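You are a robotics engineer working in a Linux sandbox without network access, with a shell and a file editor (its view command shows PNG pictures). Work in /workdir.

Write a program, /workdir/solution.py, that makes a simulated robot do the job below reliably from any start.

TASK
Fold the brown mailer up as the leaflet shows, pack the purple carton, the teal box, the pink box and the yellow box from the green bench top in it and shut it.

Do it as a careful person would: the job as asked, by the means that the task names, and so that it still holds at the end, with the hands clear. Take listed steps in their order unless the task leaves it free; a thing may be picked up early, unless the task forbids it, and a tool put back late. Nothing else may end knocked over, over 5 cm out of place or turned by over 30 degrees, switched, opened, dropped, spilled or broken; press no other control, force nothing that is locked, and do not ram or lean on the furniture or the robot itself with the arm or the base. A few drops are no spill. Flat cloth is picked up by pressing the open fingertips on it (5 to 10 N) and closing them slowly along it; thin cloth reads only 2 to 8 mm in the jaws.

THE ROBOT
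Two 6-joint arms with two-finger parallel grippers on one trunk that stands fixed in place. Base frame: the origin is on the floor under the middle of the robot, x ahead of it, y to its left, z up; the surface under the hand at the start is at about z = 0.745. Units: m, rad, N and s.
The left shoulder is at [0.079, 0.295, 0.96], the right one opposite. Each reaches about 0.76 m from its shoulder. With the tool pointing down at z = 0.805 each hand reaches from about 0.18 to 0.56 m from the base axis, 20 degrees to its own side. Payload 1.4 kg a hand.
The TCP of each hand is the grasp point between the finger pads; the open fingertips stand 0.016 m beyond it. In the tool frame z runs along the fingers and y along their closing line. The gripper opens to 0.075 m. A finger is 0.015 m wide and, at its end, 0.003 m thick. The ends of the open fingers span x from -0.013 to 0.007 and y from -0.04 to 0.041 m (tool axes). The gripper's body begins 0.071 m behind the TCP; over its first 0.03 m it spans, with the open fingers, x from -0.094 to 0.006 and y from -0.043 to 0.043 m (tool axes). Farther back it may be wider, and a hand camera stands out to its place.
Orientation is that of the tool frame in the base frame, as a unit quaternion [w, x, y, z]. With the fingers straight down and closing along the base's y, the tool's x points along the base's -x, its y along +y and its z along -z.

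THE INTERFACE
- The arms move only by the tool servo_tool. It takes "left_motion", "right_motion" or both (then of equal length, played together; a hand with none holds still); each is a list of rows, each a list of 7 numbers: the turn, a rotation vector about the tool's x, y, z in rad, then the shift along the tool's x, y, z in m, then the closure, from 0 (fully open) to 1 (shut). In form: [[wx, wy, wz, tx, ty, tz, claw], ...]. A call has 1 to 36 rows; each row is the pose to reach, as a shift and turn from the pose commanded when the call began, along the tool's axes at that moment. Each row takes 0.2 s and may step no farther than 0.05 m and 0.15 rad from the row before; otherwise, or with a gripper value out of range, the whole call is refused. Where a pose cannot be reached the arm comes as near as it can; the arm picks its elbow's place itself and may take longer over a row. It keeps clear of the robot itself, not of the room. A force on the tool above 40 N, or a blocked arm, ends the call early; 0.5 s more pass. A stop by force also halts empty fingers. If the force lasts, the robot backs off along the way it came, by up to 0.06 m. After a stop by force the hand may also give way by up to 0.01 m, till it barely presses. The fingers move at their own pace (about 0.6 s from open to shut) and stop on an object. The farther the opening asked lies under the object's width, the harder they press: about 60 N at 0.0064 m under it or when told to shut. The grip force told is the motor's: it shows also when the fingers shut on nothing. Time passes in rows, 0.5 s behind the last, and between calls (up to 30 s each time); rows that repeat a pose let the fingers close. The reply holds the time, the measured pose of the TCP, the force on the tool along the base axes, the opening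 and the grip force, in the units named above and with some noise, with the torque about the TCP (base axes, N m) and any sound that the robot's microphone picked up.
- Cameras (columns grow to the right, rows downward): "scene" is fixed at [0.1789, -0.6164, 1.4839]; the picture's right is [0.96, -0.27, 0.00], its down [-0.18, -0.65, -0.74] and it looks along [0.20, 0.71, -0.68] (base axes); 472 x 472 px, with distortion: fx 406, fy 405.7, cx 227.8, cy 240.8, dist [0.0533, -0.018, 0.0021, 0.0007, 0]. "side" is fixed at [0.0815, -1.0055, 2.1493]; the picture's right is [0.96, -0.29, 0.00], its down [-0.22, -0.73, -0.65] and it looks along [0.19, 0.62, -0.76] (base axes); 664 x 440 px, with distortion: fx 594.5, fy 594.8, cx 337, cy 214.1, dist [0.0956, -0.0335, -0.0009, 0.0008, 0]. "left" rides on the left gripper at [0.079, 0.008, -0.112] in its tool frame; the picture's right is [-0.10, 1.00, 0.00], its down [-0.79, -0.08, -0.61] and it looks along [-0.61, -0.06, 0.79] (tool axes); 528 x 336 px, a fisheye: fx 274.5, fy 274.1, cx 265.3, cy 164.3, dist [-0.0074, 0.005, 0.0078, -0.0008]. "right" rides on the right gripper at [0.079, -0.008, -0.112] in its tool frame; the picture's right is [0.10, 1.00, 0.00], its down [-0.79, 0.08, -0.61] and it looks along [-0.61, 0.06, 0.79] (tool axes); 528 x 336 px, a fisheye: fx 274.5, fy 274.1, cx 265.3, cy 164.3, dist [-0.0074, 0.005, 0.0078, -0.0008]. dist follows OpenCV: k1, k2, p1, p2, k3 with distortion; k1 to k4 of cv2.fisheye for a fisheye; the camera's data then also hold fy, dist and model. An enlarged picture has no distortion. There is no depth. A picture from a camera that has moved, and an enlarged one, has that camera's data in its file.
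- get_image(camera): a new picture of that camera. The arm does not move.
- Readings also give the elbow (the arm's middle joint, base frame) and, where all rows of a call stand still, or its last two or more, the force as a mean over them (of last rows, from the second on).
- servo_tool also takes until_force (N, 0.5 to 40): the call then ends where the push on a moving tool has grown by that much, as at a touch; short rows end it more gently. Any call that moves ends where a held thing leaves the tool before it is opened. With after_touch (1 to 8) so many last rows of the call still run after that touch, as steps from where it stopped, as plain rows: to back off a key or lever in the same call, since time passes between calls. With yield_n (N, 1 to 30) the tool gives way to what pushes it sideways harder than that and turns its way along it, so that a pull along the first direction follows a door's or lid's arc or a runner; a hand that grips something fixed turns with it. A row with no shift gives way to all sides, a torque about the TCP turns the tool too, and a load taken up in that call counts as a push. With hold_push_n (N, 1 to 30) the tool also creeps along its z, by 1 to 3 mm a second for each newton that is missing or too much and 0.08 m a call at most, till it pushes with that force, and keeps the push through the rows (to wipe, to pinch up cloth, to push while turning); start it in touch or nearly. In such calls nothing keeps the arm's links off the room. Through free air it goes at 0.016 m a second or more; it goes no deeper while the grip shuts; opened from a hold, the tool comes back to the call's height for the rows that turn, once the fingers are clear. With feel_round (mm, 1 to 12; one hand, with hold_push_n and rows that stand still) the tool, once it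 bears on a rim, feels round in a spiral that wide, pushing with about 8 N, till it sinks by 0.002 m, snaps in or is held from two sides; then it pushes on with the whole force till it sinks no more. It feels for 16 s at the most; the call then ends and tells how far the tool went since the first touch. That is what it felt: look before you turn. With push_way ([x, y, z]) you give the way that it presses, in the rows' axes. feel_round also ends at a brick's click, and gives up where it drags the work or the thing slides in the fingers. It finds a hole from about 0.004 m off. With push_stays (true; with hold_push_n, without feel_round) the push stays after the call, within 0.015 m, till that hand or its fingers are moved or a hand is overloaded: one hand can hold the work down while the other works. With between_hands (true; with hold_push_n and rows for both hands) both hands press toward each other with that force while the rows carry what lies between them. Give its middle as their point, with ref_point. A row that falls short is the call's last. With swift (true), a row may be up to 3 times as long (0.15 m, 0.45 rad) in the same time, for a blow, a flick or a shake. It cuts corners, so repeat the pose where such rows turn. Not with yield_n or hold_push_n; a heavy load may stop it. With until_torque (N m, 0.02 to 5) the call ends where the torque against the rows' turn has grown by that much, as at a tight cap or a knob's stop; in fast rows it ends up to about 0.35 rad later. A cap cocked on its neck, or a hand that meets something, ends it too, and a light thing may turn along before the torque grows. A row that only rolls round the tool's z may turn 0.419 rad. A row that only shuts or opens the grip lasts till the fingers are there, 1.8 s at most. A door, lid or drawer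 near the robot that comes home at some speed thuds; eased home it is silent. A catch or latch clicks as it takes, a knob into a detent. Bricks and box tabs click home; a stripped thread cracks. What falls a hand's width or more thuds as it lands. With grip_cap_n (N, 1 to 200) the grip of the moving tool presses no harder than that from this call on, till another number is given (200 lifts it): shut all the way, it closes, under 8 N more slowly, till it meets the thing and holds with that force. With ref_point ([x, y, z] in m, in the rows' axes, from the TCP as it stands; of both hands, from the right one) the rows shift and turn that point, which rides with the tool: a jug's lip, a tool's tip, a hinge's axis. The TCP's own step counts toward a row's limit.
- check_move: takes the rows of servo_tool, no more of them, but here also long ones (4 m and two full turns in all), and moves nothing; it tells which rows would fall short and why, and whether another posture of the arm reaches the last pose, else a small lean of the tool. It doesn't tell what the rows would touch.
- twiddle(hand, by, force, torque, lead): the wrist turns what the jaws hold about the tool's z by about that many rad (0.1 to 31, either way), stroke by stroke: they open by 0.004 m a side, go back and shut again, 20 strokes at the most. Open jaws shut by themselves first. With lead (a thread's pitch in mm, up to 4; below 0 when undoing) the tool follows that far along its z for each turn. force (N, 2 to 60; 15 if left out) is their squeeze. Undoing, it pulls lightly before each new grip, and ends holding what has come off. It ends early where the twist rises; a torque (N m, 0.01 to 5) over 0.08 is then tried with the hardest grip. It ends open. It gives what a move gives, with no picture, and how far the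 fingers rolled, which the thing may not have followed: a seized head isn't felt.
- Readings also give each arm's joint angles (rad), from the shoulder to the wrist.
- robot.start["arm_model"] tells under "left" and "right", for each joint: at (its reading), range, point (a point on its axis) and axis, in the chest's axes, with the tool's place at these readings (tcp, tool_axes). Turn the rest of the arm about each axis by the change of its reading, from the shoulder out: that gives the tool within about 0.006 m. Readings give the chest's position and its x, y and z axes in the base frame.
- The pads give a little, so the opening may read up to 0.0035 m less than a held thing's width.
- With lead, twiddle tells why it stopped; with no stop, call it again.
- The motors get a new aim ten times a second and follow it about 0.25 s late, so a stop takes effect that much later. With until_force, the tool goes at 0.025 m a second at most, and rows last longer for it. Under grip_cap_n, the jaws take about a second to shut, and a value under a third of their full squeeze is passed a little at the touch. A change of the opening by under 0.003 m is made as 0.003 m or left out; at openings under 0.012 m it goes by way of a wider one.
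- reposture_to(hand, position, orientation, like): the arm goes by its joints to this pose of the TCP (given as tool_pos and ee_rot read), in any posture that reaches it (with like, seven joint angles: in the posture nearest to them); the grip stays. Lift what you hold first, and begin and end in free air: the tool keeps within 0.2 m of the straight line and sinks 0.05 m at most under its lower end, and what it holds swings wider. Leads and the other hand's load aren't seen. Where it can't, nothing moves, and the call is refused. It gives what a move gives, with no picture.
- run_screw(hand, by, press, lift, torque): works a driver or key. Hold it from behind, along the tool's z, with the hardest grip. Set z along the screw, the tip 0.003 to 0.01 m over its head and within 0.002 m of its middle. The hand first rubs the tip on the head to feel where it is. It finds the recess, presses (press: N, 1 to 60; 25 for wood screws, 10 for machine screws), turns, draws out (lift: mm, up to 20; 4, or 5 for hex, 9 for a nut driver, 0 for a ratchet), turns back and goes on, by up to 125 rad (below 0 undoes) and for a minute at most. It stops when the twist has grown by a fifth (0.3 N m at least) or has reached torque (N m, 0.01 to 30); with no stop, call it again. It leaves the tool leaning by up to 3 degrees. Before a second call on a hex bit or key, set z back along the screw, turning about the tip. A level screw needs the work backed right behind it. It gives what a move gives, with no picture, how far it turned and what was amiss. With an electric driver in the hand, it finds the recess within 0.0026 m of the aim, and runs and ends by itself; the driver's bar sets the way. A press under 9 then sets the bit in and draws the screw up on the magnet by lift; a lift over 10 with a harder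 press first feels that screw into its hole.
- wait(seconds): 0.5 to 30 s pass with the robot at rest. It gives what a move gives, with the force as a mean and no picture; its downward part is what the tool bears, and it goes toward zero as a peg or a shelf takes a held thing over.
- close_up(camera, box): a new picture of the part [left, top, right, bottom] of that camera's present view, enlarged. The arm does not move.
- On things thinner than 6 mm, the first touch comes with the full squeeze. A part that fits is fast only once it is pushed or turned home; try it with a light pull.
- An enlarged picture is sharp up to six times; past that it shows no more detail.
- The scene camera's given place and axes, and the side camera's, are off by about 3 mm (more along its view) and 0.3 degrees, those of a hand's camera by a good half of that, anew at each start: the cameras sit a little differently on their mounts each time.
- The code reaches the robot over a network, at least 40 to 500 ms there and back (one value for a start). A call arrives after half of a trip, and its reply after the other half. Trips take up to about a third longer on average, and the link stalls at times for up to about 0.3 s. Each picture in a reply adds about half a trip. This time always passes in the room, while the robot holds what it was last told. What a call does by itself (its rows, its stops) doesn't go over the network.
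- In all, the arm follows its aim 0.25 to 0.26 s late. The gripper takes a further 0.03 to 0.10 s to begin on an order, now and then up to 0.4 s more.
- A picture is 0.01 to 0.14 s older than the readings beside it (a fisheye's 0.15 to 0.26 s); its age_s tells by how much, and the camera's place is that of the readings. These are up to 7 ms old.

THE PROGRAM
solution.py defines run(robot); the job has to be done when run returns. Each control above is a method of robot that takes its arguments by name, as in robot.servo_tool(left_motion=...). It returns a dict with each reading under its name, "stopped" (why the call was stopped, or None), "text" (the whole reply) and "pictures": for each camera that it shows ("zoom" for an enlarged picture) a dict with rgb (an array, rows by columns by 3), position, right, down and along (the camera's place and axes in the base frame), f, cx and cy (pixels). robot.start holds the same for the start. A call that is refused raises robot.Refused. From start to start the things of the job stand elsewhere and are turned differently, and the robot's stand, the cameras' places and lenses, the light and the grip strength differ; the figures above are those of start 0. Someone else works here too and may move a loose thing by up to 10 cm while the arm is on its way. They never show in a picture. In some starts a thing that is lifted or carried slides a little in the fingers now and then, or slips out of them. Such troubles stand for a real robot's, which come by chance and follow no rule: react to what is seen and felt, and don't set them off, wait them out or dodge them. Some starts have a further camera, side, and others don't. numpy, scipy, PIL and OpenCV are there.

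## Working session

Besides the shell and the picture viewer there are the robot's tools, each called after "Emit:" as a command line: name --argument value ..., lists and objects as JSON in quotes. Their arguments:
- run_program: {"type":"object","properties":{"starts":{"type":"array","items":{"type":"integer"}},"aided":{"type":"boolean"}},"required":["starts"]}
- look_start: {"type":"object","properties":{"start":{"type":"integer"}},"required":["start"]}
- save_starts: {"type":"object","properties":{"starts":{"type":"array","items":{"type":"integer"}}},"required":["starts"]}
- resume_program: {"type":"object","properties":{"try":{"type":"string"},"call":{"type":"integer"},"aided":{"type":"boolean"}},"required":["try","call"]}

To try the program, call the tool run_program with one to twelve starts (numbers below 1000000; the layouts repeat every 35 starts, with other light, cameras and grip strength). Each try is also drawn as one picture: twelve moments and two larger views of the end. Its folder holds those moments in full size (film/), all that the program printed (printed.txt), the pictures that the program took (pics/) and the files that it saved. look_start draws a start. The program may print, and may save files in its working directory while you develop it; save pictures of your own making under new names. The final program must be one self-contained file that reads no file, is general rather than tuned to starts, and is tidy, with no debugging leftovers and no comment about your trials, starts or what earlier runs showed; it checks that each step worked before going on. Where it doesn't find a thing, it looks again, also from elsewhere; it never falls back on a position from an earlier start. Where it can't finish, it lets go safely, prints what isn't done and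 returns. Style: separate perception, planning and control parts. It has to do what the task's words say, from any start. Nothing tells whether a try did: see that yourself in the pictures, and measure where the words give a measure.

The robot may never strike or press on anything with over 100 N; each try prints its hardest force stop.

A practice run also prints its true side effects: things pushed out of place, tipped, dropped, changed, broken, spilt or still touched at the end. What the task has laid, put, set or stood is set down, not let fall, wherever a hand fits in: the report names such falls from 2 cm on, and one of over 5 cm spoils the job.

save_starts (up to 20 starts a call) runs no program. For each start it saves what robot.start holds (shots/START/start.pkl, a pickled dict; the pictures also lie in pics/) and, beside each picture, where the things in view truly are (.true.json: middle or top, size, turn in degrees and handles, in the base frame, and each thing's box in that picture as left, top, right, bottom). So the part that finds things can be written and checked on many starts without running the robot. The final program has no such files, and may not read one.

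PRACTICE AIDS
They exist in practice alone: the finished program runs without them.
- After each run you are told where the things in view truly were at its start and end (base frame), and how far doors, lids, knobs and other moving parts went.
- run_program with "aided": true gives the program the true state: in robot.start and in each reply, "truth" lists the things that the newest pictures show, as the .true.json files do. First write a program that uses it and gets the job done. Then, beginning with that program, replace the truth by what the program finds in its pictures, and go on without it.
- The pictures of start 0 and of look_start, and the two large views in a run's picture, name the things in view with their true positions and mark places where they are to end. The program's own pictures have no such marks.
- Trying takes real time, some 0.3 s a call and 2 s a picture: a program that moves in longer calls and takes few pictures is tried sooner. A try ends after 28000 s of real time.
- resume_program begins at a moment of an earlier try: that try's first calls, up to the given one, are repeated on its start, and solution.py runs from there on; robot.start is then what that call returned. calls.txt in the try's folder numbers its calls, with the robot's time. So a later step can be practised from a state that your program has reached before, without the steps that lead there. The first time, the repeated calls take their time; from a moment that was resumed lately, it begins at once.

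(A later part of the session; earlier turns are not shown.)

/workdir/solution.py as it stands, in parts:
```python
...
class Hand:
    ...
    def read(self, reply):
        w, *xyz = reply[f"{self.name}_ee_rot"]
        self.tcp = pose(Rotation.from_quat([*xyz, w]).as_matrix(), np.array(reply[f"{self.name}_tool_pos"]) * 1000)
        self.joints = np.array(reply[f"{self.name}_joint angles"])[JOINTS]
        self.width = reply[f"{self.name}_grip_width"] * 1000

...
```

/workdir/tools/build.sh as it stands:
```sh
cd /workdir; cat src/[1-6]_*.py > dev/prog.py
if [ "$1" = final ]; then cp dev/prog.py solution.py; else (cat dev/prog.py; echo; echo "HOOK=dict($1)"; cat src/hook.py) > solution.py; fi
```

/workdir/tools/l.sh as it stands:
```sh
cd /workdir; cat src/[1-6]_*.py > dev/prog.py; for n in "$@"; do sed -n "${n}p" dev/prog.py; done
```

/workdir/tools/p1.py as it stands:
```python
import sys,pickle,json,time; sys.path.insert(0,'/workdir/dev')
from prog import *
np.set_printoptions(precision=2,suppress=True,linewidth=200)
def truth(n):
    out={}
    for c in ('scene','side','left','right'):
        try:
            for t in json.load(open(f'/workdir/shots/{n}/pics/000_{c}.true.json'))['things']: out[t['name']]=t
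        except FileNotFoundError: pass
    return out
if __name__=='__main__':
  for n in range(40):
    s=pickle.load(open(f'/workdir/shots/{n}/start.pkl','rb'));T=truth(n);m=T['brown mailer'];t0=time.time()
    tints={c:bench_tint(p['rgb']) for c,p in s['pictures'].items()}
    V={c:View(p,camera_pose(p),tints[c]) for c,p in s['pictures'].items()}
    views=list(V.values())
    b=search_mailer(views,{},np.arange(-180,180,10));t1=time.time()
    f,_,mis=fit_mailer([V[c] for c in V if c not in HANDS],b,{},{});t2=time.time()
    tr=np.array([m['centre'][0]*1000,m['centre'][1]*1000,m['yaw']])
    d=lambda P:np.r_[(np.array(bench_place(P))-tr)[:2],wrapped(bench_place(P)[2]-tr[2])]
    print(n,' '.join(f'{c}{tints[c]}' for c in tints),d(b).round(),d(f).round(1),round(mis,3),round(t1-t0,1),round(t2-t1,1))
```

```bash
cd /workdir; sed -n 288,523p src/6_job.py
```

```text
                finally:
                    box.place = on_bench(*bench_place(place), self.ground_at(place[:3, 3]))
                return True
        return False

    def park(self, box, reserved=()):
        """Takes a box to the bench's left end, by way of the middle if need be."""
        relay = [on_bench(RELAY[0] + dx, RELAY[1], yaw) for dx in (0, 40) for yaw in range(-180, 180, 15)]
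        for _ in range(6):
            hand = "left" if box.place[1, 3] > RELAY[1] - 50 else "right"
            if self.hands[OTHER[hand]].aim.tip[2, 3] < 920:
                self.rig.move(**{OTHER[hand]: [resting(OTHER[hand])]}, speed=220)
            try:
                if hand == "left" and self.transfer(hand, box, parking_places(
                        self.hands[hand].arm, box, self.bench, [*self.others(box), *reserved])):
                    return
                if not self.transfer(hand, box, relay):
                    self.draw_nearer(hand, box)
            except Failed as failure:
                print(f"Trying again: {failure}.")
                self.let_go()
        raise Failed(f"the {box.name} could not be moved")

    def clear_bench(self):
        def distance(box):
            return length(box.place[:2, 3] - self.hands["left" if box.place[1, 3] > 0 else "right"].arm.shoulder[:2])

        # The carton is packed with the hand more upright than the rest, so the nearest place is kept for it.
        carton = Box("purple carton", BOX_SIZES["purple carton"])
        places = parking_places(self.hands["left"].arm, carton, self.bench, [])
        carton.place, reserved = places[0] if places else None, [carton] * bool(places)
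        for box in sorted(self.boxes.values(), key=lambda box: (box.place[1, 3] < 0, distance(box))):
            reserved = [] if box.name == carton.name else reserved
            self.park(box, reserved)
        self.rig.move(**{hand: [resting(hand)] for hand in HANDS}, speed=220)

    # ---- The front and back walls ----------------------------------------------------

    def slide_blank(self):
        goal = self.bench.for_front

        def there():
            distance, angle = apart(self.place, goal)
            return distance < 12 and angle < 6

        def stroke():
            end = next_slide(self.place, goal, self.bench)
            paths = {name: sliding(hand.arm, self.place, end, self.bench) for name, hand in self.hands.items()}
            self.rig.move(**{hand: [path[0].shifted(z=80), path[0].shifted(z=22)] for hand, path in paths.items()})
            self.rig.move(**{hand: [path[0].shifted(z=7), path[0].relaxed(), path[0].relaxed().pressing(-3 * Z), path[0]]
                             for hand, path in paths.items()}, speed=40, hold=1)
            self.rig.move(**paths, speed=60)
            self.rig.move(**{hand: [path[-1].shifted(z=1).pressing(-2 * Z), path[-1].shifted(z=15), path[-1].shifted(z=70)]
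                             for hand, path in paths.items()}, speed=100)
            self.place = between(self.place, end, .8)
            self.look(HANDS)

        self.until(there, stroke, "the blank would not slide into place", 14, {})

    def raise_front_wall(self):
        unsure, pushed = {"front": (-2, 110)}, []

        def attempt():
            if self.angles["front"] < (18 if pushed else 8):
                pushed.clear()
                self.slide_blank()
                self.lift_front_edge()
            else:
                pushed.append(True)
                self.push_front_wall()
            self.look(HANDS, unsure)

        self.look(HANDS)
        self.until(lambda: self.angles["front"] > 62, attempt, "the front wall does not stand", 9, unsure)

    def lift_front_edge(self):
        """Pinches the front wall between its crease and its edge, and tips it up."""
        self.rig.move(right=[resting("right")], speed=220)
        self.move(left=[spanning_front(0, WIDEST, height=height) for height in (70, 20, 14)])
        self.move(left=[spanning_front(0, WIDEST, height=6)], speed=50, hold=1)
        self.move(left=[spanning_front(0, WIDEST, height=5)], from_reading=True, hold=1)
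        self.move(left=[spanning_front(0, WIDEST, *forces) for forces in ((0, 0), (2, 0), (4, 2), (11, 7), (11, 7), (16, 2))],
                  speed=20, hold=1)
        self.move(left=[spanning_front(0, FRONT_DEPTH + 3, 16, 2).opened(FRONT_DEPTH - 6)], hold=6, grip=12)
        span = self.hands["left"].width
        self.move(left=[spanning_front(angle, span, 18, -min(4, angle / 6)).opened(span - 6)
                        for angle in np.linspace(7, 33, 4)], spin=41, hold=1)
        self.move(left=[spanning_front(angle, span, 18).opened(span - 6) for angle in (33, 26, 20)], spin=9)
        self.move(left=[spanning_front(20, span + 1, 16).opened(WIDEST), spanning_front(20, WIDEST, 2),
                        spanning_front(20, WIDEST, height=10), spanning_front(13, WIDEST, height=25),
                        spanning_front(0, WIDEST, height=70)], spin=23, speed=80, grip=200)
        self.angles["front"] = 12

    def push_front_wall(self):
        """The left hand holds the base down while the right pushes the wall well past upright."""
        start = min(self.angles["front"], 60)

        def target_at(angle, extra):
            force = np.interp(angle, (30, 55, 75, 143), (3.5, 3.5, 5.5, 6.5)) + extra
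            return front_push(angle, force * np.clip((angle - start) / (10 + .8 * start), 0, 1))

        def holder(push):
            return HOLDING_DOWN.pressing(-.7 * push.force * (1, 1, 0) - 14 * Z)

        ready = front_push(start, 0).shifted(y=-19, z=3)
        self.move(left=[HOLDING_DOWN.shifted(z=90), HOLDING_DOWN.shifted(z=24)], right=[resting("right").moved(inverse(self.place))])
        self.move(left=[HOLDING_DOWN.shifted(z=7), HOLDING_DOWN, HOLDING_DOWN.pressing(-3 * Z), holder(ready)], speed=40, hold=1)
        self.move(right=[ready.shifted(z=85), ready.shifted(z=22)])
        self.move(right=[ready], speed=50, hold=1)
        self.rig.settle("right")
        self.move(right=[front_push(start, 0).shifted(y=-3)], speed=50)
        extra = self.push_over("right", target_at, [start, *[a for a in (40, 65, 85, 105, 125, 143) if a > start + 10]], holder)
        self.rig.wait(12)
        path = [front_push(angle, max(0, (6.5 + extra) * (angle - 88) / 55)) for angle in (135, 125, 115, 105, 95, 85, 75)]
        self.move(right=path, left=[holder(target) for target in path], speed=40, hold=1)
        self.move(right=[path[-1].backed(70), resting("right").moved(inverse(self.place))])
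        self.move(left=[HOLDING_DOWN.pressing(-2 * Z), HOLDING_DOWN.shifted(z=15), HOLDING_DOWN.shifted(z=110)], speed=120)
        self.angles["front"] = 82

    def raise_back_wall(self):
        unsure = {"front": (45, 110), "back": (-3, 100)}

        def attempt():
            self.turn_back_wall()
            self.look(HANDS, unsure)

        self.until(lambda: self.angles["back"] > 52, attempt, "the back wall does not stand", 3, unsure)

    def turn_back_wall(self):
        """The right hand props the blank up, and the left takes the back wall and turns it over."""
        start, front = self.bench.for_back, self.angles["front"]
        self.rig.move(left=[resting("left")])
        self.grasp("right", front_hold(front), 40, (1, 5), 55)
        self.rig.move(start, right=[front_hold(front).shifted(z=3)], speed=80)
        self.rig.move(propped(start, 24), right=[front_hold(front - 5.5)], speed=100, spin=29, hold=1)
        try:
            self.rig.move(propped(start, 24), left=[back_hold(0, 20, -185, 95).opened(60), back_hold(0).opened(60)], hold=1)
            self.shut("left", (1, 8))
        except Failed:
            self.release("left", 60)
            self.rig.move(start, right=[front_hold(front)], speed=100, spin=29)
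            self.place = start
            raise
        self.release("right", 40, 35)
        self.rig.move(left=[back_turn(start, angle) for angle in np.linspace(0, 138, 19)[1:]], speed=80, spin=29, hold=1)
        self.rig.wait(15)
        self.place = on_bench(420, start[1, 3], -88)
        self.move(left=[back_hold(angle).pressing(-(1 + (angle - 85) / 27) * Z) for angle in (125, 110, 95, 85)],
                  spin=23, hold=1)
        self.release("left", 30, 60)
        self.angles["back"] = 68

    # ---- The ears and side walls -----------------------------------------------------

    def fold_ears(self):
        for hand in HANDS:
            ears = [f"{hand} front ear", f"{hand} back ear"]
            unsure = {"front": (45, 110), "back": (40, 100), **dict.fromkeys(ears, (-20, 130))}

            def attempt():
                self.hold_front_wall(OTHER[hand], self.bench.for_ears)
                self.look([hand], {"back": (40, 100)})
                for wall, ear in zip(("front", "back"), ears):
                    if self.angles[ear] < 60:
                        self.fold_ear(hand, wall)
                self.rig.move(**{hand: [resting(hand)]})
                self.release(OTHER[hand])
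                self.look(HANDS, unsure)

            self.until(lambda: min(self.angles[ear] for ear in ears) >= 60, attempt, f"a {hand} ear stands out", 4, unsure)

    def hold_front_wall(self, hand, place):
        [[taken], [upright]] = [for_hand(hand, [handle(angle)])[hand] for angle in (self.angles["front"], 90)]
        self.rig.move(**{hand: [resting(hand)]}, speed=220)
        self.grasp(hand, taken, 40, (1, 5), 85)
        self.bring(hand, upright, place, 14)
        self.angles["front"] = 90
        return upright

    def fold_ear(self, hand, wall):
        ear, wall_angle, top = f"{hand} {wall} ear", self.angles[wall], 148
        start = max(0, self.angles[ear])
        ready, leaving = ear_push(wall, wall_angle, start, 0, 14), ear_push(wall, wall_angle, 55, 0)
        self.move(**for_hand(hand, [ready.shifted(70, -15, 55), ready.shifted(50, 0, 10), ready]), hold=1)
        self.move(**for_hand(hand, [ear_push(wall, wall_angle, angle) for angle in np.linspace(start, top, 15)]), speed=60)
        self.rig.wait(12 if wall == "back" else 2)
        self.move(**for_hand(hand, [ear_push(wall, wall_angle, angle, max(0, (angle - 80) / (top - 80)))
                                    for angle in np.linspace(top, 55, 7)[1:]]), speed=50)
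        self.move(**for_hand(hand, [leaving.shifted(50, 0, 10), leaving.shifted(70, -15, 55)]))
        self.angles[ear] = 82

    def roll_sides(self):
        for hand in ("right", "left"):
            outer, top, inner = (f"{hand} {panel}" for panel in ("outer", "top", "inner"))
            unsure, clicks = {outer: (-3, 95), "front": (45, 100), "back": (40, 100)}, self.rig.clicks
            unrolled = {**unsure, top: (-3, 90), inner: (-3, 125)}

            def attempt():
                standing = self.angles[outer] > 80
                if hand == "left":
                    hold = last_hold = self.hold_wall("right", self.bench.for_left_side)
                else:
                    if self.angles[outer] < 15 and self.angles[top] < 20:
                        self.crease_right_side()
                    hold, last_hold = self.hold_back_ear(max(74, self.angles["back"] * standing))
                if standing:
                    self.grasp(hand, for_hand(hand, [side_hold(45)])[hand][0], 44, (6.5, 24), 80)
                else:
                    self.roll_side(hand, hold, last_hold)
                self.lock_side(hand, last_hold)
                self.release(OTHER[hand])
                self.look(HANDS, unsure)

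            self.until(lambda: self.rig.clicks > clicks and self.angles[outer] > 80, attempt,
                       f"the {hand} side wall is not locked", 4, unrolled)

    def crease_right_side(self):
        """Bends the right side up, so that a finger gets under it while the mailer lies flat."""
        hold = self.hold_front_wall("left", self.bench.for_right_side)
        self.look(["right"], {"back": (40, 100)})
        self.get_under("right", hold)
        self.move(right=[side_raise(outer) for outer in (30, 45, 60, 70, 70, 55, 40, 20)], speed=80)
        self.move(right=[side_approach(275, 30), side_approach(275, 90)])
        self.release("left")
        self.angles.update({"right outer": 35, "right top": 1, "right inner": 1})
        self.look(HANDS, {"right outer": (-3, 60), "back": (40, 100)})
        if self.angles["right outer"] < 15:
            raise Failed("the right side has not come up")

    def hold_back_ear(self, back):
        """The left hand holds the back wall at an angle. Returns that hold and the one that pulls it upright."""
        self.rig.move(left=[resting("left")], speed=220)
        self.grasp("left", ear_hold(self.angles["back"], self.angles["left back ear"]).mirrored(), 40, (1, 5))
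        leaning_back, upright = [ear_hold(angle, 95).mirrored() for angle in (back, 89)]
        self.bring("left", leaning_back, self.bench.for_right_side, 4)
        self.angles.update({"back": back, "left back ear": 92})
```

```bash
cd /workdir; cat src/hook.py; cat tools/lg.sh
```

```text
import os, pickle, sys, time, traceback, copy

def _short(k):
    k=k.replace('brown mailer ','').replace('wall top','top').replace(' wall','').replace('lid wing','wing').replace('tuck flap','tuck')
    return k
def _tiny(k): return k.replace('right ','R').replace('left ','L').replace('front ear','fe').replace('back ear','be').replace('front','f').replace('back','b')
def _f(v,d=0): return '('+' '.join(f'{x:.{d}f}' for x in v)+')'

class Spy:
    def __init__(s,robot):
        s.r,s.n,s.start,s.Refused,s.things,s.t=robot,0,robot.start,robot.Refused,{},0
        s.out=open('log.txt','w');s.take(robot.start);s.shown={};s.offset=np.eye(4);s.pics=[];s.fric=[]
    def take(s,r):
        s.t=r.get('t',s.t);s.last=r
        if r.get('truth') is not None:
            s.fresh={t['name'] for t in r['truth']}
            for t in r['truth']: s.things[t['name']]=t
    def __getattr__(s,name):
        def call(**k):
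            try: r=getattr(s.r,name)(**k)
            except s.Refused as e: s.say('!! refused',name,e);raise
            s.n+=1;s.take(r)
            if r.get('stopped') or 'out of reach' in r['text'] or r.get('heard'):
                s.say('!!' if not r.get('heard') or r.get('stopped') else '..',*[l for l in r['text'].split('\n') if not l.startswith(('t:','left_','right_','left joint','right joint','chest','stops so far'))])
            return r
        return call
    def say(s,*a): print(f'#{s.n} {s.t:.0f}s',*a,file=s.out,flush=True)
    def angles(s): return {_short(k):t['now'] for k,t in s.things.items() if 'now' in t and k.startswith('brown')}
    def true_place(s,name='brown mailer'):
        t=s.things.get(name)
        if t: return s.offset@on_bench(t['centre'][0]*1000,t['centre'][1]*1000,t['yaw']+(90 if name!='brown mailer' else 0))
    def news(s):
        out=[]
        for k,v in s.angles().items():
            if abs(v-s.shown.get(k,0))>=(1 if k in('front','back') and 85<v<95 else 2): s.shown[k]=v;out.append(f'{_tiny(k)}={v:.0f}')
        for k in ('brown mailer',*BOX_SIZES):
            t=s.things.get(k)
            if t:
                v=np.r_[np.array(t['centre'])*1000-[0,0,745],t['yaw'],t.get('tilt',0)]
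                if k[0]!='b' and 'brown mailer' in s.things and s.angles().get('left inner',0)>80:
                    m=s.things['brown mailer'];w=bench_place(inverse(on_bench(m['centre'][0]*1000,m['centre'][1]*1000,m['yaw']))@on_bench(v[0],v[1],v[3]+90))
                    if abs(w[0])<150: v[:2]=w[:2];v[3]=wrapped(w[2],90)
                if np.abs(v-s.shown.get(k,999)).max()>=3: s.shown[k]=v;out.append(('M' if k[0]=='b' else k[:2])+_f(v))
        return ' '.join(out)

def _caller():
    f=sys._getframe(2);names=[]
    while f and len(names)<2:
        if isinstance(f.f_locals.get('self'),Job) and f.f_code.co_name not in('move','until','attempt','look','pick','locate') and f.f_code.co_name[0] not in '<_': names.append(f.f_code.co_name)
        f=f.f_back
    return names[0] if names else '?'

def _slim(p): return {**{k:v for k,v in p.items() if k!='rgb'},'png':cv2.imencode('.png',p['rgb'])[1]}

def run(robot):
    spy=Spy(robot);resume=HOOK.get('resume');states={};looks=[]
    if resume:
        first,st=pickle.load(open(f'/workdir/runs/{resume[0]}/states.pkl','rb'));st=st[resume[1]];spy.start=first;spy.n=resume[1]
    first=spy.start
    job=Job(spy);rig=job.rig
    if resume:
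        for h,hand in job.hands.items():
            hand.read(robot.start);e,hand.sent,(tip,op,F,M),rest=st['hands'][h];hand.arm.errors=e;hand.adrift=False;hand.order=Order(Target(tip,op,F,M),*rest)
        for k,v in st['job'].items(): setattr(job,k,v)
        job.bench=st['bench'] and Bench(*st['bench'])
        for k,v in st['boxes'].items(): job.boxes[k].__dict__.update(v)
        job.eyes.fixed,job.eyes.tints,spy.offset=st['fixed'],st['tints'],st['offset'];spy.things={**st['things'],**spy.things}
    def save(step):
        states[spy.n]=copy.deepcopy(dict(step=step,hands={h:(x.arm.errors,x.sent,(x.aim.tip,x.aim.opening,x.aim.force,x.aim.torque),(x.order.tcp,x.order.ordered,x.order.planned,x.order.way)) for h,x in job.hands.items()},
            bench=job.bench and (job.bench.front,job.bench.back,job.bench.left),job={k:v for k,v in job.__dict__.items() if k not in('rig','hands','eyes','boxes','bench') and not callable(v)},boxes={k:b.__dict__ for k,b in job.boxes.items()},fixed=job.eyes.fixed,tints=job.eyes.tints,offset=spy.offset,things=spy.things))
    def dump():
        pickle.dump((first,states),open('states.pkl','wb'));pickle.dump(looks,open('looks.pkl','wb'));pickle.dump(spy.fric,open('fric.pkl','wb'))
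    move0=rig.move
    def move(frame=np.eye(4),**k):
        try: move0(frame,**k)
        except Failed as e: spy.say('!! failed',_caller(),e);raise
        L=[];W=job.place if job.place is not None else np.eye(4)
        for h in HANDS:
            if h in k:
                x=job.hands[h];T,A=inverse(W)@x.tip,inverse(W)@x.aim.tip;F=W[:3,:3].T@x.aim.force;r=np.degrees(rotation_vector(T@inverse(A)))
                L.append(f"{h[0]}{_f(A[:3,3])}e{_f((T-A)[:3,3])}"+(f'r{_f(r)}' if length(r)>3 else '')+(f'F{_f(F)}' if length(F)>.5 else '')+(f'w{x.width:.1f}' if abs(x.width-x.aim.opening)>1.5 else '')+('R'+_f(spy.last[h+'_wrist_force']) if length(np.array(spy.last[h+'_wrist_force']))>22 else ''))
                if length(F)<.01: spy.fric.append((h,x.order.way.copy(),x.order.ordered-x.joints,x.joints,k.get('hold',0),_caller()))
        spy.say(_caller(),*L,'|',spy.news())
    rig.move=move
    init0=View.__init__
    def init(v,picture,place,tint): init0(v,picture,place,tint);v.raw=(picture,tint)
    View.__init__=init
    def keep(kind,views,**k): looks.append(dict(kind=kind,n=spy.n,who=_caller(),views=[(_slim(v.raw[0]),v.place,v.raw[1]) for v in views],true=spy.true_place(),angles=spy.angles(),things=copy.deepcopy(spy.things),offset=spy.offset,**copy.deepcopy(k)))
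    G=globals();fit0=G['fit_mailer']
    def fit(views,place,angles,unsure,*a,**k):
        t=time.process_time();out=fit0(views,place,angles,unsure,*a,**k);t=time.process_time()-t;keep('mailer',views,place=place,given=angles,unsure=unsure,out=out)
        p,a,mis=out;T=spy.true_place();TA=spy.angles()
        if T is None:
            spy.say('LOOK',_caller(),_f(bench_place(p)),' '.join(f'{_tiny(k)}={a[k]:.0f}' for k in unsure),f'mis {mis:.3f}');return out
        d=bench_place(inverse(T)@p);bad=[k for k in unsure if k in TA and abs(a[k]-TA[k])>10];off=length(np.array(d[:2]))>6 or abs(d[2])>3.5
        spy.say('LOOK',_caller(),'d'+_f(d,1),' '.join(f'{_tiny(k)}={a[k]:.0f}/{TA.get(k,np.nan):.0f}' for k in unsure),f'mis {mis:.3f} {t:.1f}s','!! OFF' if (bad or off) and job.bench is not None else '')
        if HOOK.get('fix') and job.bench is not None and (bad or off or mis>.05): return (T if off else p),{**a,**{k:TA[k] for k in bad}},0
        return out
    G['fit_mailer']=fit
    cam0=G['fit_camera']
    def cam(view,blank,place,*a):
        out=cam0(view,blank,place,*a);keep('camera',[view],blank=blank,place=place,out=out)
        spy.say('CAM',None if out is None else _f(apart(view.place,out),1));return out
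    G['fit_camera']=cam
    bench0=G['measure_bench']
    def bench(views):
        out=bench0(views);keep('bench',views);spy.say('BENCH',_f((out.front,out.back,out.left)));return out
    G['measure_bench']=bench
    cal0=job.calibrate
    def cal():
        ok=cal0();T=spy.true_place()
        if T is not None: spy.offset=job.place@inverse(T)@spy.offset
        spy.say('CAL',ok,'' if T is None else _f(bench_place(inverse(T)@job.place),1),*[_f(x.arm.errors/Arm.ERROR_SIZES,1) for x in job.hands.values()]);return ok
    job.calibrate=cal
    acal0=Arm.calibrate
    def acal(a,S):
        m=acal0(a,S)
        if len(S)>=7: spy.say('ARM',a.side,_f(m,1))
        return m
    Arm.calibrate=acal
    loc0=job.locate
    def locate(box,views,near=None):
        was=box.place;ok=loc0(box,views,near);T=spy.true_place(box.name);keep('box',views,name=box.name,near=near,out=box.place if ok else None,mailer=job.place)
        d=None if T is None or not ok else bench_place(inverse(T)@box.place);d=d and (d[0],d[1],wrapped(d[2],180))
        off=T is not None and (not ok or length(np.array(d[:2]))>7 or abs(d[2])>8)
        spy.say('BOX',box.colour,ok,_f(bench_place(box.place)) if ok else '','d'+_f(d,1) if d else '','!! OFF' if off else '')
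        if off and HOOK.get('fix') and box.name in spy.fresh: box.place=on_bench(*bench_place(T),job.ground_at(T[:3,3]));return True
        return ok
    job.locate=locate
    look0=job.look
    def look(*a,**k):
        look0(*a,**k);save('look')
    job.look=look
    global print
    import builtins
    def print(*a,**k):
        if 'file' not in k: spy.say('!! PRINT',*a)
        builtins.print(*a,**k)
    try:
        if HOOK.get('script'): exec(HOOK['script'],dict(G,job=job,spy=spy,rig=rig));return
        steps=job.steps()[HOOK.get('first',0):HOOK.get('last',99)]
        for name,step in steps:
            save(name);dump();spy.say('== STEP',name,'|',spy.news())
            try: step()
            except (Failed,robot.Refused) as e:
                print(f'Stopped in {name}: {e}');save('failed');job.let_go();break
        else: save('end');spy.say('== END',spy.news(),{_tiny(k):round(v) for k,v in spy.angles().items()})
    except Exception:
        print(traceback.format_exc())
    finally: dump()
# lg.sh run from to [grep -v pattern]
awk -v a=$2 -v b=$3 '{n=substr($1,2)+0} n>=a&&n<=b' /workdir/runs/$1/log.txt | grep -v -E " (CAM|ARM) |${4:-zzzz}" | cut -c1-${W:-190}
```

```bash
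cd /workdir; sh tools/build.sh "fix=0"; python3 -c "import ast;ast.parse(open('solution.py').read())"; sh tools/l.sh; timeout 500 python3 -u tools/dry2.py 2 5 2>&1 | tail -20
```

```text
Trying again: the tuck is not folded.
Trying again: the tuck is not folded.
Trying again: the tuck does not fold.
Trying again: the tuck is not folded.
Trying again: the tuck is not folded.
Trying again: the tuck is not folded.
Trying again: the tuck does not fold.
Trying again: the tuck is not folded.
Trying again: the tuck is not folded.
Trying again: the tuck is not folded.
Trying again: the tuck does not fold.
2 [53, 106, 124, 60, 132, 138, 175] 418 [235. 725. 550.] yeLpiLpuRpuLteRteL [315 420  15] [ 565  420 -165] [ 485  420 -165] [ 405  420 -165] puLteLpiLyeL fold the lid's flaps and shut it: the lid is not shut
5 [52, 115, 124, 60, 132, 135, 176] 418 [165. 655. 545.] yeLpiLpuRpuLteRteL [320 415  15] [ 570  415 -165] [490 415  15] [ 410  415 -105] puLteLpiLyeL fold the lid's flaps and shut it: the lid is not shut
('near right j4', 'release:1467/turn_back_wall:1791') 2 [(0.1, 2), (0.1, 5)]
('low left', 'turn_back_wall:1792/attempt:1771') 2 [(-12.05, 5), (-11.8, 2)]
('low left', 'turn_back_wall:1795/attempt:1771') 2 [(-6.74, 5), (-6.51, 2)]
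('body left', 'release:1467/attempt:1858') 2 [(-2.03, 2), (-2.02, 5)]
('near right j4', 'put_tuck_in:2084/attempt:2029') 2 [(0.19, 2), (0.19, 5)]
('near right j6', 'turn_back_wall:1782/attempt:1771') 1 [(0.19, 5)]
('near right j6', 'release:1467/turn_back_wall:1791') 1 [(0.19, 5)]
```

Emit:
run_program --starts '[2,5,10,12,15,16,18,22,23,26,27,32]' --aided true

```text
start 2: the program ran to its end; ended at 1022 s after 574 calls; force stops 0; side effects: none; picture: runs/081_start2/film.png
truly, at the start (base frame, m): brown mailer middle [0.45, 0.015, 0.746], turned -126.0 degrees; purple carton middle [0.369, -0.334, 0.759], turned -63.0 degrees; brown mailer inside top [0.453, 0.012, 0.748], turned -126.0 degrees; teal box middle [0.542, -0.313, 0.753], turned 151.0 degrees; pink box middle [0.561, 0.277, 0.753], turned 75.0 degrees; yellow box middle [0.357, 0.287, 0.753], turned 78.0 degrees; brown mailer right wall top middle [0.35, -0.122, 0.746], turned to 0.0 degrees (shut 90.0, open 0.0); brown mailer right inner wall middle [0.328, -0.152, 0.746], turned to 0.0 degrees (shut 90.0, open 0.0); brown mailer right outer wall middle [0.372, -0.092, 0.746], turned to -0.0 degrees (shut 90.0, open 0.0); brown mailer right front ear middle [0.305, -0.029, 0.746], turned to -0.0 degrees (shut 90.0, open 0.0); brown mailer right back ear middle [0.453, -0.137, 0.746], turned to 0.0 degrees (shut 90.0, open 0.0); brown mailer front wall middle [0.375, 0.069, 0.746], turned to 0.0 degrees (shut 90.0, open 0.0); brown mailer back wall middle [0.525, -0.04, 0.746], turned to -0.0 degrees (shut 90.0, open 0.0); brown mailer right lid wing middle [0.533, -0.185, 0.746], turned to 0.0 degrees (shut 90.0, open 0.0); brown mailer left front ear middle [0.447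, 0.167, 0.746], turned to -0.0 degrees (shut 90.0, open 0.0); brown mailer lid middle [0.599, -0.094, 0.746], turned to -0.0 degrees (shut 90.0, open 0.0)
truly, at the end (base frame, m): brown mailer middle [0.406, 0.007, 0.746], turned -91.0 degrees; purple carton middle [0.449, 0.01, 0.762], turned 179.0 degrees; brown mailer inside top [0.41, 0.007, 0.748], turned -91.0 degrees; teal box middle [0.392, 0.008, 0.756], turned 89.0 degrees; pink box middle [0.39, 0.051, 0.756], turned 90.0 degrees; yellow box middle [0.391, -0.035, 0.756], turned 84.0 degrees; brown mailer right wall top middle [0.404, -0.088, 0.815], turned to 77.2 degrees (shut 90.0, open 0.0); brown mailer left wall top middle [0.407, 0.102, 0.815], turned to 83.8 degrees (shut 90.0, open 0.0); brown mailer right front ear middle [0.371, -0.088, 0.779], turned to 89.5 degrees (shut 90.0, open 0.0); brown mailer right outer wall middle [0.404, -0.092, 0.781], turned to 89.7 degrees (shut 90.0, open 0.0); brown mailer right inner wall middle [0.404, -0.085, 0.783], turned to 102.1 degrees (shut 90.0, open 0.0); brown mailer right lid wing middle [0.405, -0.074, 0.787], turned to 103.1 degrees (shut 90.0, open 0.0); brown mailer left front ear middle [0.374, 0.103, 0.779], turned to 89.5 degrees (shut 90.0, open 0.0); brown mailer left outer wall middle [0.407, 0.105, 0.781], turned to 89.6 degrees (shut 90.0, open 0.0); brown mailer left inner wall middle [0.407, 0.098, 0.782], turned to 95.6 degrees (shut 90.0, open 0.0); brown mailer left lid wing middle [0.408, 0.088, 0.788], turned to 103.2 degrees (shut 90.0, open 0.0)
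truly, parts that move: brown mailer right wall top turns from 90 (shut) to 0 (open) degrees: 0 at the start, 0 to 81.9 on the way, 77.2 at the end; brown mailer right inner wall turns from 90 (shut) to 0 (open) degrees: 0 at the start, 0 to 112.4 on the way, 102.1 at the end; brown mailer right outer wall turns from 90 (shut) to 0 (open) degrees: -0 at the start, -0 to 91.9 on the way, 89.7 at the end; brown mailer right front ear turns from 90 (shut) to 0 (open) degrees: -0 at the start, -5.8 to 164.8 on the way, 89.5 at the end; brown mailer right back ear turns from 90 (shut) to 0 (open) degrees: 0 at the start, -1 to 150.1 on the way, 89.6 at the end; brown mailer front wall turns from 90 (shut) to 0 (open) degrees: 0 at the start, 0 to 137.8 on the way, 89.3 at the end; brown mailer back wall turns from 90 (shut) to 0 (open) degrees: -0 at the start, -0.3 to 137.7 on the way, 91.1 at the end; brown mailer right lid wing turns from 90 (shut) to 0 (open) degrees: 0 at the start, 0 to 172 on the way, 103.1 at the end

start 5: the program ran to its end; ended at 1116 s after 571 calls; force stops 0; side effects: none; picture: runs/081_start5/film.png
truly, at the start (base frame, m): brown mailer middle [0.291, 0.012, 0.746], turned -113.0 degrees; purple carton middle [0.362, -0.329, 0.759], turned -136.0 degrees; brown mailer inside top [0.295, 0.01, 0.748], turned -113.0 degrees; teal box middle [0.573, -0.225, 0.753], turned 80.0 degrees; pink box middle [0.333, 0.366, 0.753], turned -30.0 degrees; yellow box middle [0.245, 0.299, 0.753], turned -71.0 degrees; brown mailer left inner wall middle [0.371, 0.202, 0.746], turned to 0.0 degrees (shut 90.0, open 0.0); brown mailer right back ear middle [0.329, -0.136, 0.746], turned to 0.0 degrees (shut 90.0, open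 0.0); brown mailer left wall top middle [0.357, 0.168, 0.746], turned to 0.0 degrees (shut 90.0, open 0.0); brown mailer right outer wall middle [0.24, -0.111, 0.746], turned to -0.0 degrees (shut 90.0, open 0.0); brown mailer left outer wall middle [0.342, 0.134, 0.746], turned to -0.0 degrees (shut 90.0, open 0.0); brown mailer right wall top middle [0.226, -0.145, 0.746], turned to 0.0 degrees (shut 90.0, open 0.0); brown mailer right inner wall middle [0.212, -0.179, 0.746], turned to 0.0 degrees (shut 90.0, open 0.0); brown mailer right lid wing middle [0.419, -0.163, 0.746], turned to 0.0 degrees (shut 90.0, open 0.0); brown mailer left back ear middle [0.423, 0.088, 0.746], turned to 0.0 degrees (shut 90.0, open 0.0); brown mailer back wall middle [0.377, -0.024, 0.746], turned to -0.0 degrees (shut 90.0, open 0.0)
truly, at the end (base frame, m): brown mailer middle [0.418, 0.011, 0.746], turned -86.0 degrees; purple carton middle [0.461, 0.016, 0.762], turned -176.0 degrees; brown mailer inside top [0.422, 0.012, 0.748], turned -86.0 degrees; teal box middle [0.403, 0.017, 0.756], turned 88.0 degrees; pink box middle [0.406, 0.058, 0.756], turned -92.0 degrees; yellow box middle [0.404, -0.028, 0.756], turned 90.0 degrees; brown mailer left wall top middle [0.411, 0.106, 0.815], turned to 83.2 degrees (shut 90.0, open 0.0); brown mailer left front ear middle [0.378, 0.104, 0.779], turned to 89.5 degrees (shut 90.0, open 0.0); brown mailer left outer wall middle [0.411, 0.11, 0.781], turned to 89.6 degrees (shut 90.0, open 0.0); brown mailer left inner wall middle [0.412, 0.103, 0.782], turned to 96.2 degrees (shut 90.0, open 0.0); brown mailer left lid wing middle [0.414, 0.093, 0.788], turned to 103.3 degrees (shut 90.0, open 0.0); brown mailer right wall top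 middle [0.425, -0.083, 0.815], turned to 76.7 degrees (shut 90.0, open 0.0); brown mailer right front ear middle [0.392, -0.086, 0.779], turned to 89.5 degrees (shut 90.0, open 0.0); brown mailer right outer wall middle [0.426, -0.087, 0.781], turned to 89.7 degrees (shut 90.0, open 0.0); brown mailer right inner wall middle [0.425, -0.08, 0.783], turned to 102.5 degrees (shut 90.0, open 0.0); brown mailer right lid wing middle [0.426, -0.07, 0.787], turned to 103.0 degrees (shut 90.0, open 0.0)
truly, parts that move: brown mailer left inner wall turns from 90 (shut) to 0 (open) degrees: 0 at the start, -0.1 to 110.8 on the way, 96.2 at the end; brown mailer right back ear turns from 90 (shut) to 0 (open) degrees: 0 at the start, -1 to 151.5 on the way, 89.6 at the end; brown mailer left wall top turns from 90 (shut) to 0 (open) degrees: 0 at the start, 0 to 98.3 on the way, 83.2 at the end; brown mailer right outer wall turns from 90 (shut) to 0 (open) degrees: -0 at the start, -0 to 91.5 on the way, 89.7 at the end; brown mailer left outer wall turns from 90 (shut) to 0 (open) degrees: -0 at the start, -0 to 90.3 on the way, 89.6 at the end; brown mailer right wall top turns from 90 (shut) to 0 (open) degrees: 0 at the start, 0 to 80.3 on the way, 76.7 at the end; brown mailer right inner wall turns from 90 (shut) to 0 (open) degrees: 0 at the start, 0 to 112.5 on the way, 102.5 at the end; brown mailer right lid wing turns from 90 (shut) to 0 (open) degrees: 0 at the start, -0.3 to 172 on the way, 103 at the end
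Stopped in fold the lid's flaps and shut it: the lid is not shut

start 10: the program ran to its end; ended at 1040 s after 562 calls; force stops 1, the hardest at 40 N; side effects: none; picture: runs/081_start10/film.png
truly, at the start (base frame, m): brown mailer middle [0.375, -0.067, 0.746], turned -76.0 degrees; purple carton middle [0.349, -0.347, 0.759], turned 96.0 degrees; brown mailer inside top [0.379, -0.066, 0.748], turned -76.0 degrees; teal box middle [0.545, -0.215, 0.753], turned 125.0 degrees; pink box middle [0.679, 0.334, 0.753], turned -72.0 degrees; yellow box middle [0.427, 0.31, 0.753], turned 38.0 degrees; brown mailer front wall middle [0.286, -0.09, 0.746], turned to 0.0 degrees (shut 90.0, open 0.0); brown mailer right front ear middle [0.316, -0.207, 0.746], turned to -0.0 degrees (shut 90.0, open 0.0); brown mailer left inner wall middle [0.324, 0.133, 0.746], turned to 0.0 degrees (shut 90.0, open 0.0); brown mailer left wall top middle [0.333, 0.098, 0.746], turned to 0.0 degrees (shut 90.0, open 0.0); brown mailer right outer wall middle [0.408, -0.195, 0.746], turned to -0.0 degrees (shut 90.0, open 0.0); brown mailer left outer wall middle [0.343, 0.061, 0.746], turned to -0.0 degrees (shut 90.0, open 0.0); brown mailer right wall top middle [0.417, -0.232, 0.746], turned to 0.0 degrees (shut 90.0, open 0.0); brown mailer left front ear middle [0.257, 0.028, 0.746], turned to -0.0 degrees (shut 90.0, open 0.0); brown mailer left back ear middle [0.434, 0.073, 0.746], turned to 0.0 degrees (shut 90.0, open 0.0); brown mailer right inner wall middle [0.426, -0.267, 0.746], turned to 0.0 degrees (shut 90.0, open 0.0)
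truly, at the end (base frame, m): brown mailer middle [0.407, -0.001, 0.746], turned -93.0 degrees; purple carton middle [0.45, 0.001, 0.762], turned -3.0 degrees; brown mailer inside top [0.411, -0.001, 0.748], turned -93.0 degrees; teal box middle [0.386, 0.001, 0.756], turned 86.0 degrees; pink box middle [0.394, 0.044, 0.756], turned -93.0 degrees; yellow box middle [0.393, -0.043, 0.756], turned 83.0 degrees; brown mailer right wall top middle [0.402, -0.096, 0.815], turned to 76.2 degrees (shut 90.0, open 0.0); brown mailer left wall top middle [0.411, 0.094, 0.815], turned to 86.6 degrees (shut 90.0, open 0.0); brown mailer right front ear middle [0.369, -0.095, 0.78], turned to 89.5 degrees (shut 90.0, open 0.0); brown mailer right outer wall middle [0.402, -0.1, 0.781], turned to 89.7 degrees (shut 90.0, open 0.0); brown mailer right inner wall middle [0.402, -0.093, 0.783], turned to 103.0 degrees (shut 90.0, open 0.0); brown mailer right lid wing middle [0.404, -0.082, 0.787], turned to 103.1 degrees (shut 90.0, open 0.0); brown mailer left front ear middle [0.378, 0.095, 0.78], turned to 89.5 degrees (shut 90.0, open 0.0); brown mailer left outer wall middle [0.411, 0.097, 0.781], turned to 89.6 degrees (shut 90.0, open 0.0); brown mailer left inner wall middle [0.411, 0.09, 0.781], turned to 92.8 degrees (shut 90.0, open 0.0); brown mailer left lid wing middle [0.411, 0.08, 0.788], turned to 103.2 degrees (shut 90.0, open 0.0)
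truly, parts that move: brown mailer front wall turns from 90 (shut) to 0 (open) degrees: 0 at the start, 0 to 138 on the way, 89.2 at the end; brown mailer right front ear turns from 90 (shut) to 0 (open) degrees: -0 at the start, -6.3 to 162.4 on the way, 89.5 at the end; brown mailer left inner wall turns from 90 (shut) to 0 (open) degrees: 0 at the start, -0.1 to 108.2 on the way, 92.8 at the end; brown mailer left wall top turns from 90 (shut) to 0 (open) degrees: 0 at the start, -0.1 to 99.4 on the way, 86.6 at the end; brown mailer right outer wall turns from 90 (shut) to 0 (open) degrees: -0 at the start, -0 to 91.8 on the way, 89.7 at the end; brown mailer left outer wall turns from 90 (shut) to 0 (open) degrees: -0 at the start, -0 to 90.3 on the way, 89.6 at the end; brown mailer right wall top turns from 90 (shut) to 0 (open) degrees: 0 at the start, 0 to 79.8 on the way, 76.2 at the end; brown mailer left front ear turns from 90 (shut) to 0 (open) degrees: -0 at the start, -6.3 to 159.7 on the way, 89.5 at the end

start 12: the program ran to its end; ended at 1042 s after 565 calls; force stops 0; side effects: none; picture: runs/081_start12/film.png
truly, at the start (base frame, m): brown mailer middle [0.435, 0.003, 0.746], turned -92.0 degrees; purple carton middle [0.36, -0.319, 0.759], turned -9.0 degrees; brown mailer inside top [0.439, 0.002, 0.748], turned -92.0 degrees; teal box middle [0.658, -0.287, 0.753], turned 16.0 degrees; pink box middle [0.552, 0.29, 0.753], turned -17.0 degrees; yellow box middle [0.43, 0.32, 0.753], turned -109.0 degrees; brown mailer right front ear middle [0.34, -0.116, 0.746], turned to -0.0 degrees (shut 90.0, open 0.0); brown mailer right outer wall middle [0.431, -0.13, 0.746], turned to -0.0 degrees (shut 90.0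, open 0.0); brown mailer front wall middle [0.343, 0.006, 0.746], turned to 0.0 degrees (shut 90.0, open 0.0); brown mailer right wall top middle [0.429, -0.167, 0.746], turned to 0.0 degrees (shut 90.0, open 0.0); brown mailer right inner wall middle [0.428, -0.204, 0.746], turned to 0.0 degrees (shut 90.0, open 0.0); brown mailer left front ear middle [0.348, 0.127, 0.746], turned to -0.0 degrees (shut 90.0, open 0.0); brown mailer right back ear middle [0.523, -0.122, 0.746], turned to 0.0 degrees (shut 90.0, open 0.0); brown mailer left outer wall middle [0.44, 0.135, 0.746], turned to -0.0 degrees (shut 90.0, open 0.0); brown mailer left wall top middle [0.441, 0.172, 0.746], turned to 0.0 degrees (shut 90.0, open 0.0); brown mailer left inner wall middle [0.442, 0.209, 0.746], turned to 0.0 degrees (shut 90.0, open 0.0)
truly, at the end (base frame, m): brown mailer middle [0.401, 0.002, 0.746], turned -90.0 degrees; purple carton middle [0.444, 0.002, 0.762], turned 0.0 degrees; brown mailer inside top [0.405, 0.002, 0.748], turned -90.0 degrees; teal box middle [0.388, 0.004, 0.756], turned 92.0 degrees; pink box middle [0.39, 0.049, 0.756], turned 94.0 degrees; yellow box middle [0.387, -0.04, 0.756], turned -96.0 degrees; brown mailer right wall top middle [0.401, -0.094, 0.815], turned to 75.8 degrees (shut 90.0, open 0.0); brown mailer left wall top middle [0.402, 0.097, 0.815], turned to 85.3 degrees (shut 90.0, open 0.0); brown mailer right front ear middle [0.368, -0.093, 0.779], turned to 89.5 degrees (shut 90.0, open 0.0); brown mailer right outer wall middle [0.401, -0.097, 0.781], turned to 89.8 degrees (shut 90.0, open 0.0); brown mailer right inner wall middle [0.401, -0.09, 0.783], turned to 103.4 degrees (shut 90.0, open 0.0); brown mailer right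 lid wing middle [0.402, -0.08, 0.787], turned to 103.1 degrees (shut 90.0, open 0.0); brown mailer left front ear middle [0.369, 0.097, 0.779], turned to 89.5 degrees (shut 90.0, open 0.0); brown mailer left outer wall middle [0.402, 0.1, 0.781], turned to 89.6 degrees (shut 90.0, open 0.0); brown mailer right back ear middle [0.433, -0.094, 0.779], turned to 89.6 degrees (shut 90.0, open 0.0); brown mailer left inner wall middle [0.402, 0.093, 0.782], turned to 94.1 degrees (shut 90.0, open 0.0)
truly, parts that move: brown mailer right front ear turns from 90 (shut) to 0 (open) degrees: -0 at the start, -6.3 to 162.4 on the way, 89.5 at the end; brown mailer right outer wall turns from 90 (shut) to 0 (open) degrees: -0 at the start, -0 to 91.6 on the way, 89.8 at the end; brown mailer front wall turns from 90 (shut) to 0 (open) degrees: 0 at the start, 0 to 138 on the way, 89.3 at the end; brown mailer right wall top turns from 90 (shut) to 0 (open) degrees: 0 at the start, 0 to 80.1 on the way, 75.8 at the end; brown mailer right inner wall turns from 90 (shut) to 0 (open) degrees: 0 at the start, 0 to 111.6 on the way, 103.4 at the end; brown mailer left front ear turns from 90 (shut) to 0 (open) degrees: -0 at the start, -6.3 to 160.1 on the way, 89.5 at the end; brown mailer right back ear turns from 90 (shut) to 0 (open) degrees: 0 at the start, -1.1 to 150.9 on the way, 89.6 at the end; brown mailer left outer wall turns from 90 (shut) to 0 (open) degrees: -0 at the start, -0 to 90.4 on the way, 89.6 at the end
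Trying again: the purple carton is not in the jaws.

start 15: the program ran to its end; ended at 1005 s after 562 calls; force stops 2, the hardest at 40 N; side effects: none; picture: runs/081_start15/film.png
truly, at the start (base frame, m): brown mailer middle [0.439, -0.038, 0.746], turned -71.0 degrees; purple carton middle [0.456, -0.337, 0.759], turned 129.0 degrees; brown mailer inside top [0.443, -0.037, 0.748], turned -71.0 degrees; teal box middle [0.633, -0.226, 0.753], turned 147.0 degrees; pink box middle [0.568, 0.259, 0.753], turned 179.0 degrees; yellow box middle [0.545, 0.339, 0.753], turned 110.0 degrees; brown mailer front wall middle [0.352, -0.068, 0.746], turned to 0.0 degrees (shut 90.0, open 0.0); brown mailer right front ear middle [0.392, -0.182, 0.746], turned to -0.0 degrees (shut 90.0, open 0.0); brown mailer left front ear middle [0.313, 0.047, 0.746], turned to -0.0 degrees (shut 90.0, open 0.0); brown mailer right outer wall middle [0.482, -0.163, 0.746], turned to -0.0 degrees (shut 90.0, open 0.0); brown mailer right wall top middle [0.494, -0.199, 0.746], turned to 0.0 degrees (shut 90.0, open 0.0); brown mailer left outer wall middle [0.396, 0.087, 0.746], turned to -0.0 degrees (shut 90.0, open 0.0); brown mailer right inner wall middle [0.506, -0.233, 0.746], turned to 0.0 degrees (shut 90.0, open 0.0); brown mailer back wall middle [0.527, -0.008, 0.746], turned to -0.0 degrees (shut 90.0, open 0.0); brown mailer left wall top middle [0.384, 0.123, 0.746], turned to 0.0 degrees (shut 90.0, open 0.0); brown mailer right back ear middle [0.565, -0.123, 0.746], turned to 0.0 degrees (shut 90.0, open 0.0)
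truly, at the end (base frame, m): brown mailer middle [0.408, 0.002, 0.746], turned -91.0 degrees; purple carton middle [0.451, 0.007, 0.762], turned -1.0 degrees; brown mailer inside top [0.412, 0.002, 0.748], turned -91.0 degrees; teal box middle [0.389, 0.006, 0.756], turned 88.0 degrees; pink box middle [0.387, 0.049, 0.756], turned -92.0 degrees; yellow box middle [0.391, -0.038, 0.756], turned 85.0 degrees; brown mailer right wall top middle [0.407, -0.093, 0.815], turned to 78.7 degrees (shut 90.0, open 0.0); brown mailer left wall top middle [0.409, 0.097, 0.815], turned to 83.8 degrees (shut 90.0, open 0.0); brown mailer right front ear middle [0.374, -0.093, 0.78], turned to 89.5 degrees (shut 90.0, open 0.0); brown mailer right outer wall middle [0.407, -0.096, 0.781], turned to 89.7 degrees (shut 90.0, open 0.0); brown mailer right lid wing middle [0.408, -0.079, 0.787], turned to 103.1 degrees (shut 90.0, open 0.0); brown mailer right inner wall middle [0.407, -0.089, 0.782], turned to 100.6 degrees (shut 90.0, open 0.0); brown mailer left front ear middle [0.376, 0.098, 0.78], turned to 89.5 degrees (shut 90.0, open 0.0); brown mailer left outer wall middle [0.409, 0.101, 0.781], turned to 89.6 degrees (shut 90.0, open 0.0); brown mailer right back ear middle [0.439, -0.093, 0.779], turned to 89.5 degrees (shut 90.0, open 0.0); brown mailer left inner wall middle [0.409, 0.094, 0.782], turned to 95.6 degrees (shut 90.0, open 0.0)
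truly, parts that move: brown mailer front wall turns from 90 (shut) to 0 (open) degrees: 0 at the start, 0 to 137.1 on the way, 89.3 at the end; brown mailer right front ear turns from 90 (shut) to 0 (open) degrees: -0 at the start, -4.6 to 161.6 on the way, 89.5 at the end; brown mailer left front ear turns from 90 (shut) to 0 (open) degrees: -0 at the start, -4.6 to 161.9 on the way, 89.5 at the end; brown mailer right outer wall turns from 90 (shut) to 0 (open) degrees: -0 at the start, -0 to 92 on the way, 89.7 at the end; brown mailer right wall top turns from 90 (shut) to 0 (open) degrees: 0 at the start, -0.1 to 80.9 on the way, 78.7 at the end; brown mailer left outer wall turns from 90 (shut) to 0 (open) degrees: -0 at the start, -0.1 to 90.3 on the way, 89.6 at the end; brown mailer right inner wall turns from 90 (shut) to 0 (open) degrees: 0 at the start, 0 to 107.6 on the way, 100.6 at the end; brown mailer back wall turns from 90 (shut) to 0 (open) degrees: -0 at the start, -1.1 to 138.3 on the way, 91.1 at the end
Trying again: stopped in row 4 (left hand): the force on the tool passed its limit at 40 N (the readings are from after the stop); the commanded pose is now the measured one.
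Trying again: the yellow box is not in the jaws.

start 16: the program ran to its end; ended at 1057 s after 517 calls; force stops 0; side effects: none; picture: runs/081_start16/film.png
truly, at the start (base frame, m): brown mailer middle [0.32, 0.119, 0.746], turned -87.0 degrees; purple carton middle [0.361, -0.211, 0.759], turned -17.0 degrees; brown mailer inside top [0.324, 0.119, 0.748], turned -87.0 degrees; teal box middle [0.437, -0.138, 0.753], turned 0.0 degrees; pink box middle [0.456, 0.396, 0.753], turned 3.0 degrees; yellow box middle [0.358, 0.476, 0.753], turned -116.0 degrees; brown mailer right front ear middle [0.235, -0.008, 0.746], turned to -0.0 degrees (shut 90.0, open 0.0); brown mailer right outer wall middle [0.327, -0.014, 0.746], turned to -0.0 degrees (shut 90.0, open 0.0); brown mailer right wall top middle [0.329, -0.051, 0.746], turned to 0.0 degrees (shut 90.0, open 0.0); brown mailer right inner wall middle [0.331, -0.088, 0.746], turned to 0.0 degrees (shut 90.0, open 0.0); brown mailer front wall middle [0.227, 0.113, 0.746], turned to 0.0 degrees (shut 90.0, open 0.0); brown mailer left inner wall middle [0.308, 0.325, 0.746], turned to 0.0 degrees (shut 90.0, open 0.0); brown mailer left wall top middle [0.31, 0.288, 0.746], turned to 0.0 degrees (shut 90.0, open 0.0); brown mailer left outer wall middle [0.312, 0.251, 0.746], turned to -0.0 degrees (shut 90.0, open 0.0); brown mailer right back ear middle [0.418, 0.003, 0.746], turned to 0.0 degrees (shut 90.0, open 0.0); brown mailer left back ear middle [0.404, 0.245, 0.746], turned to 0.0 degrees (shut 90.0, open 0.0)
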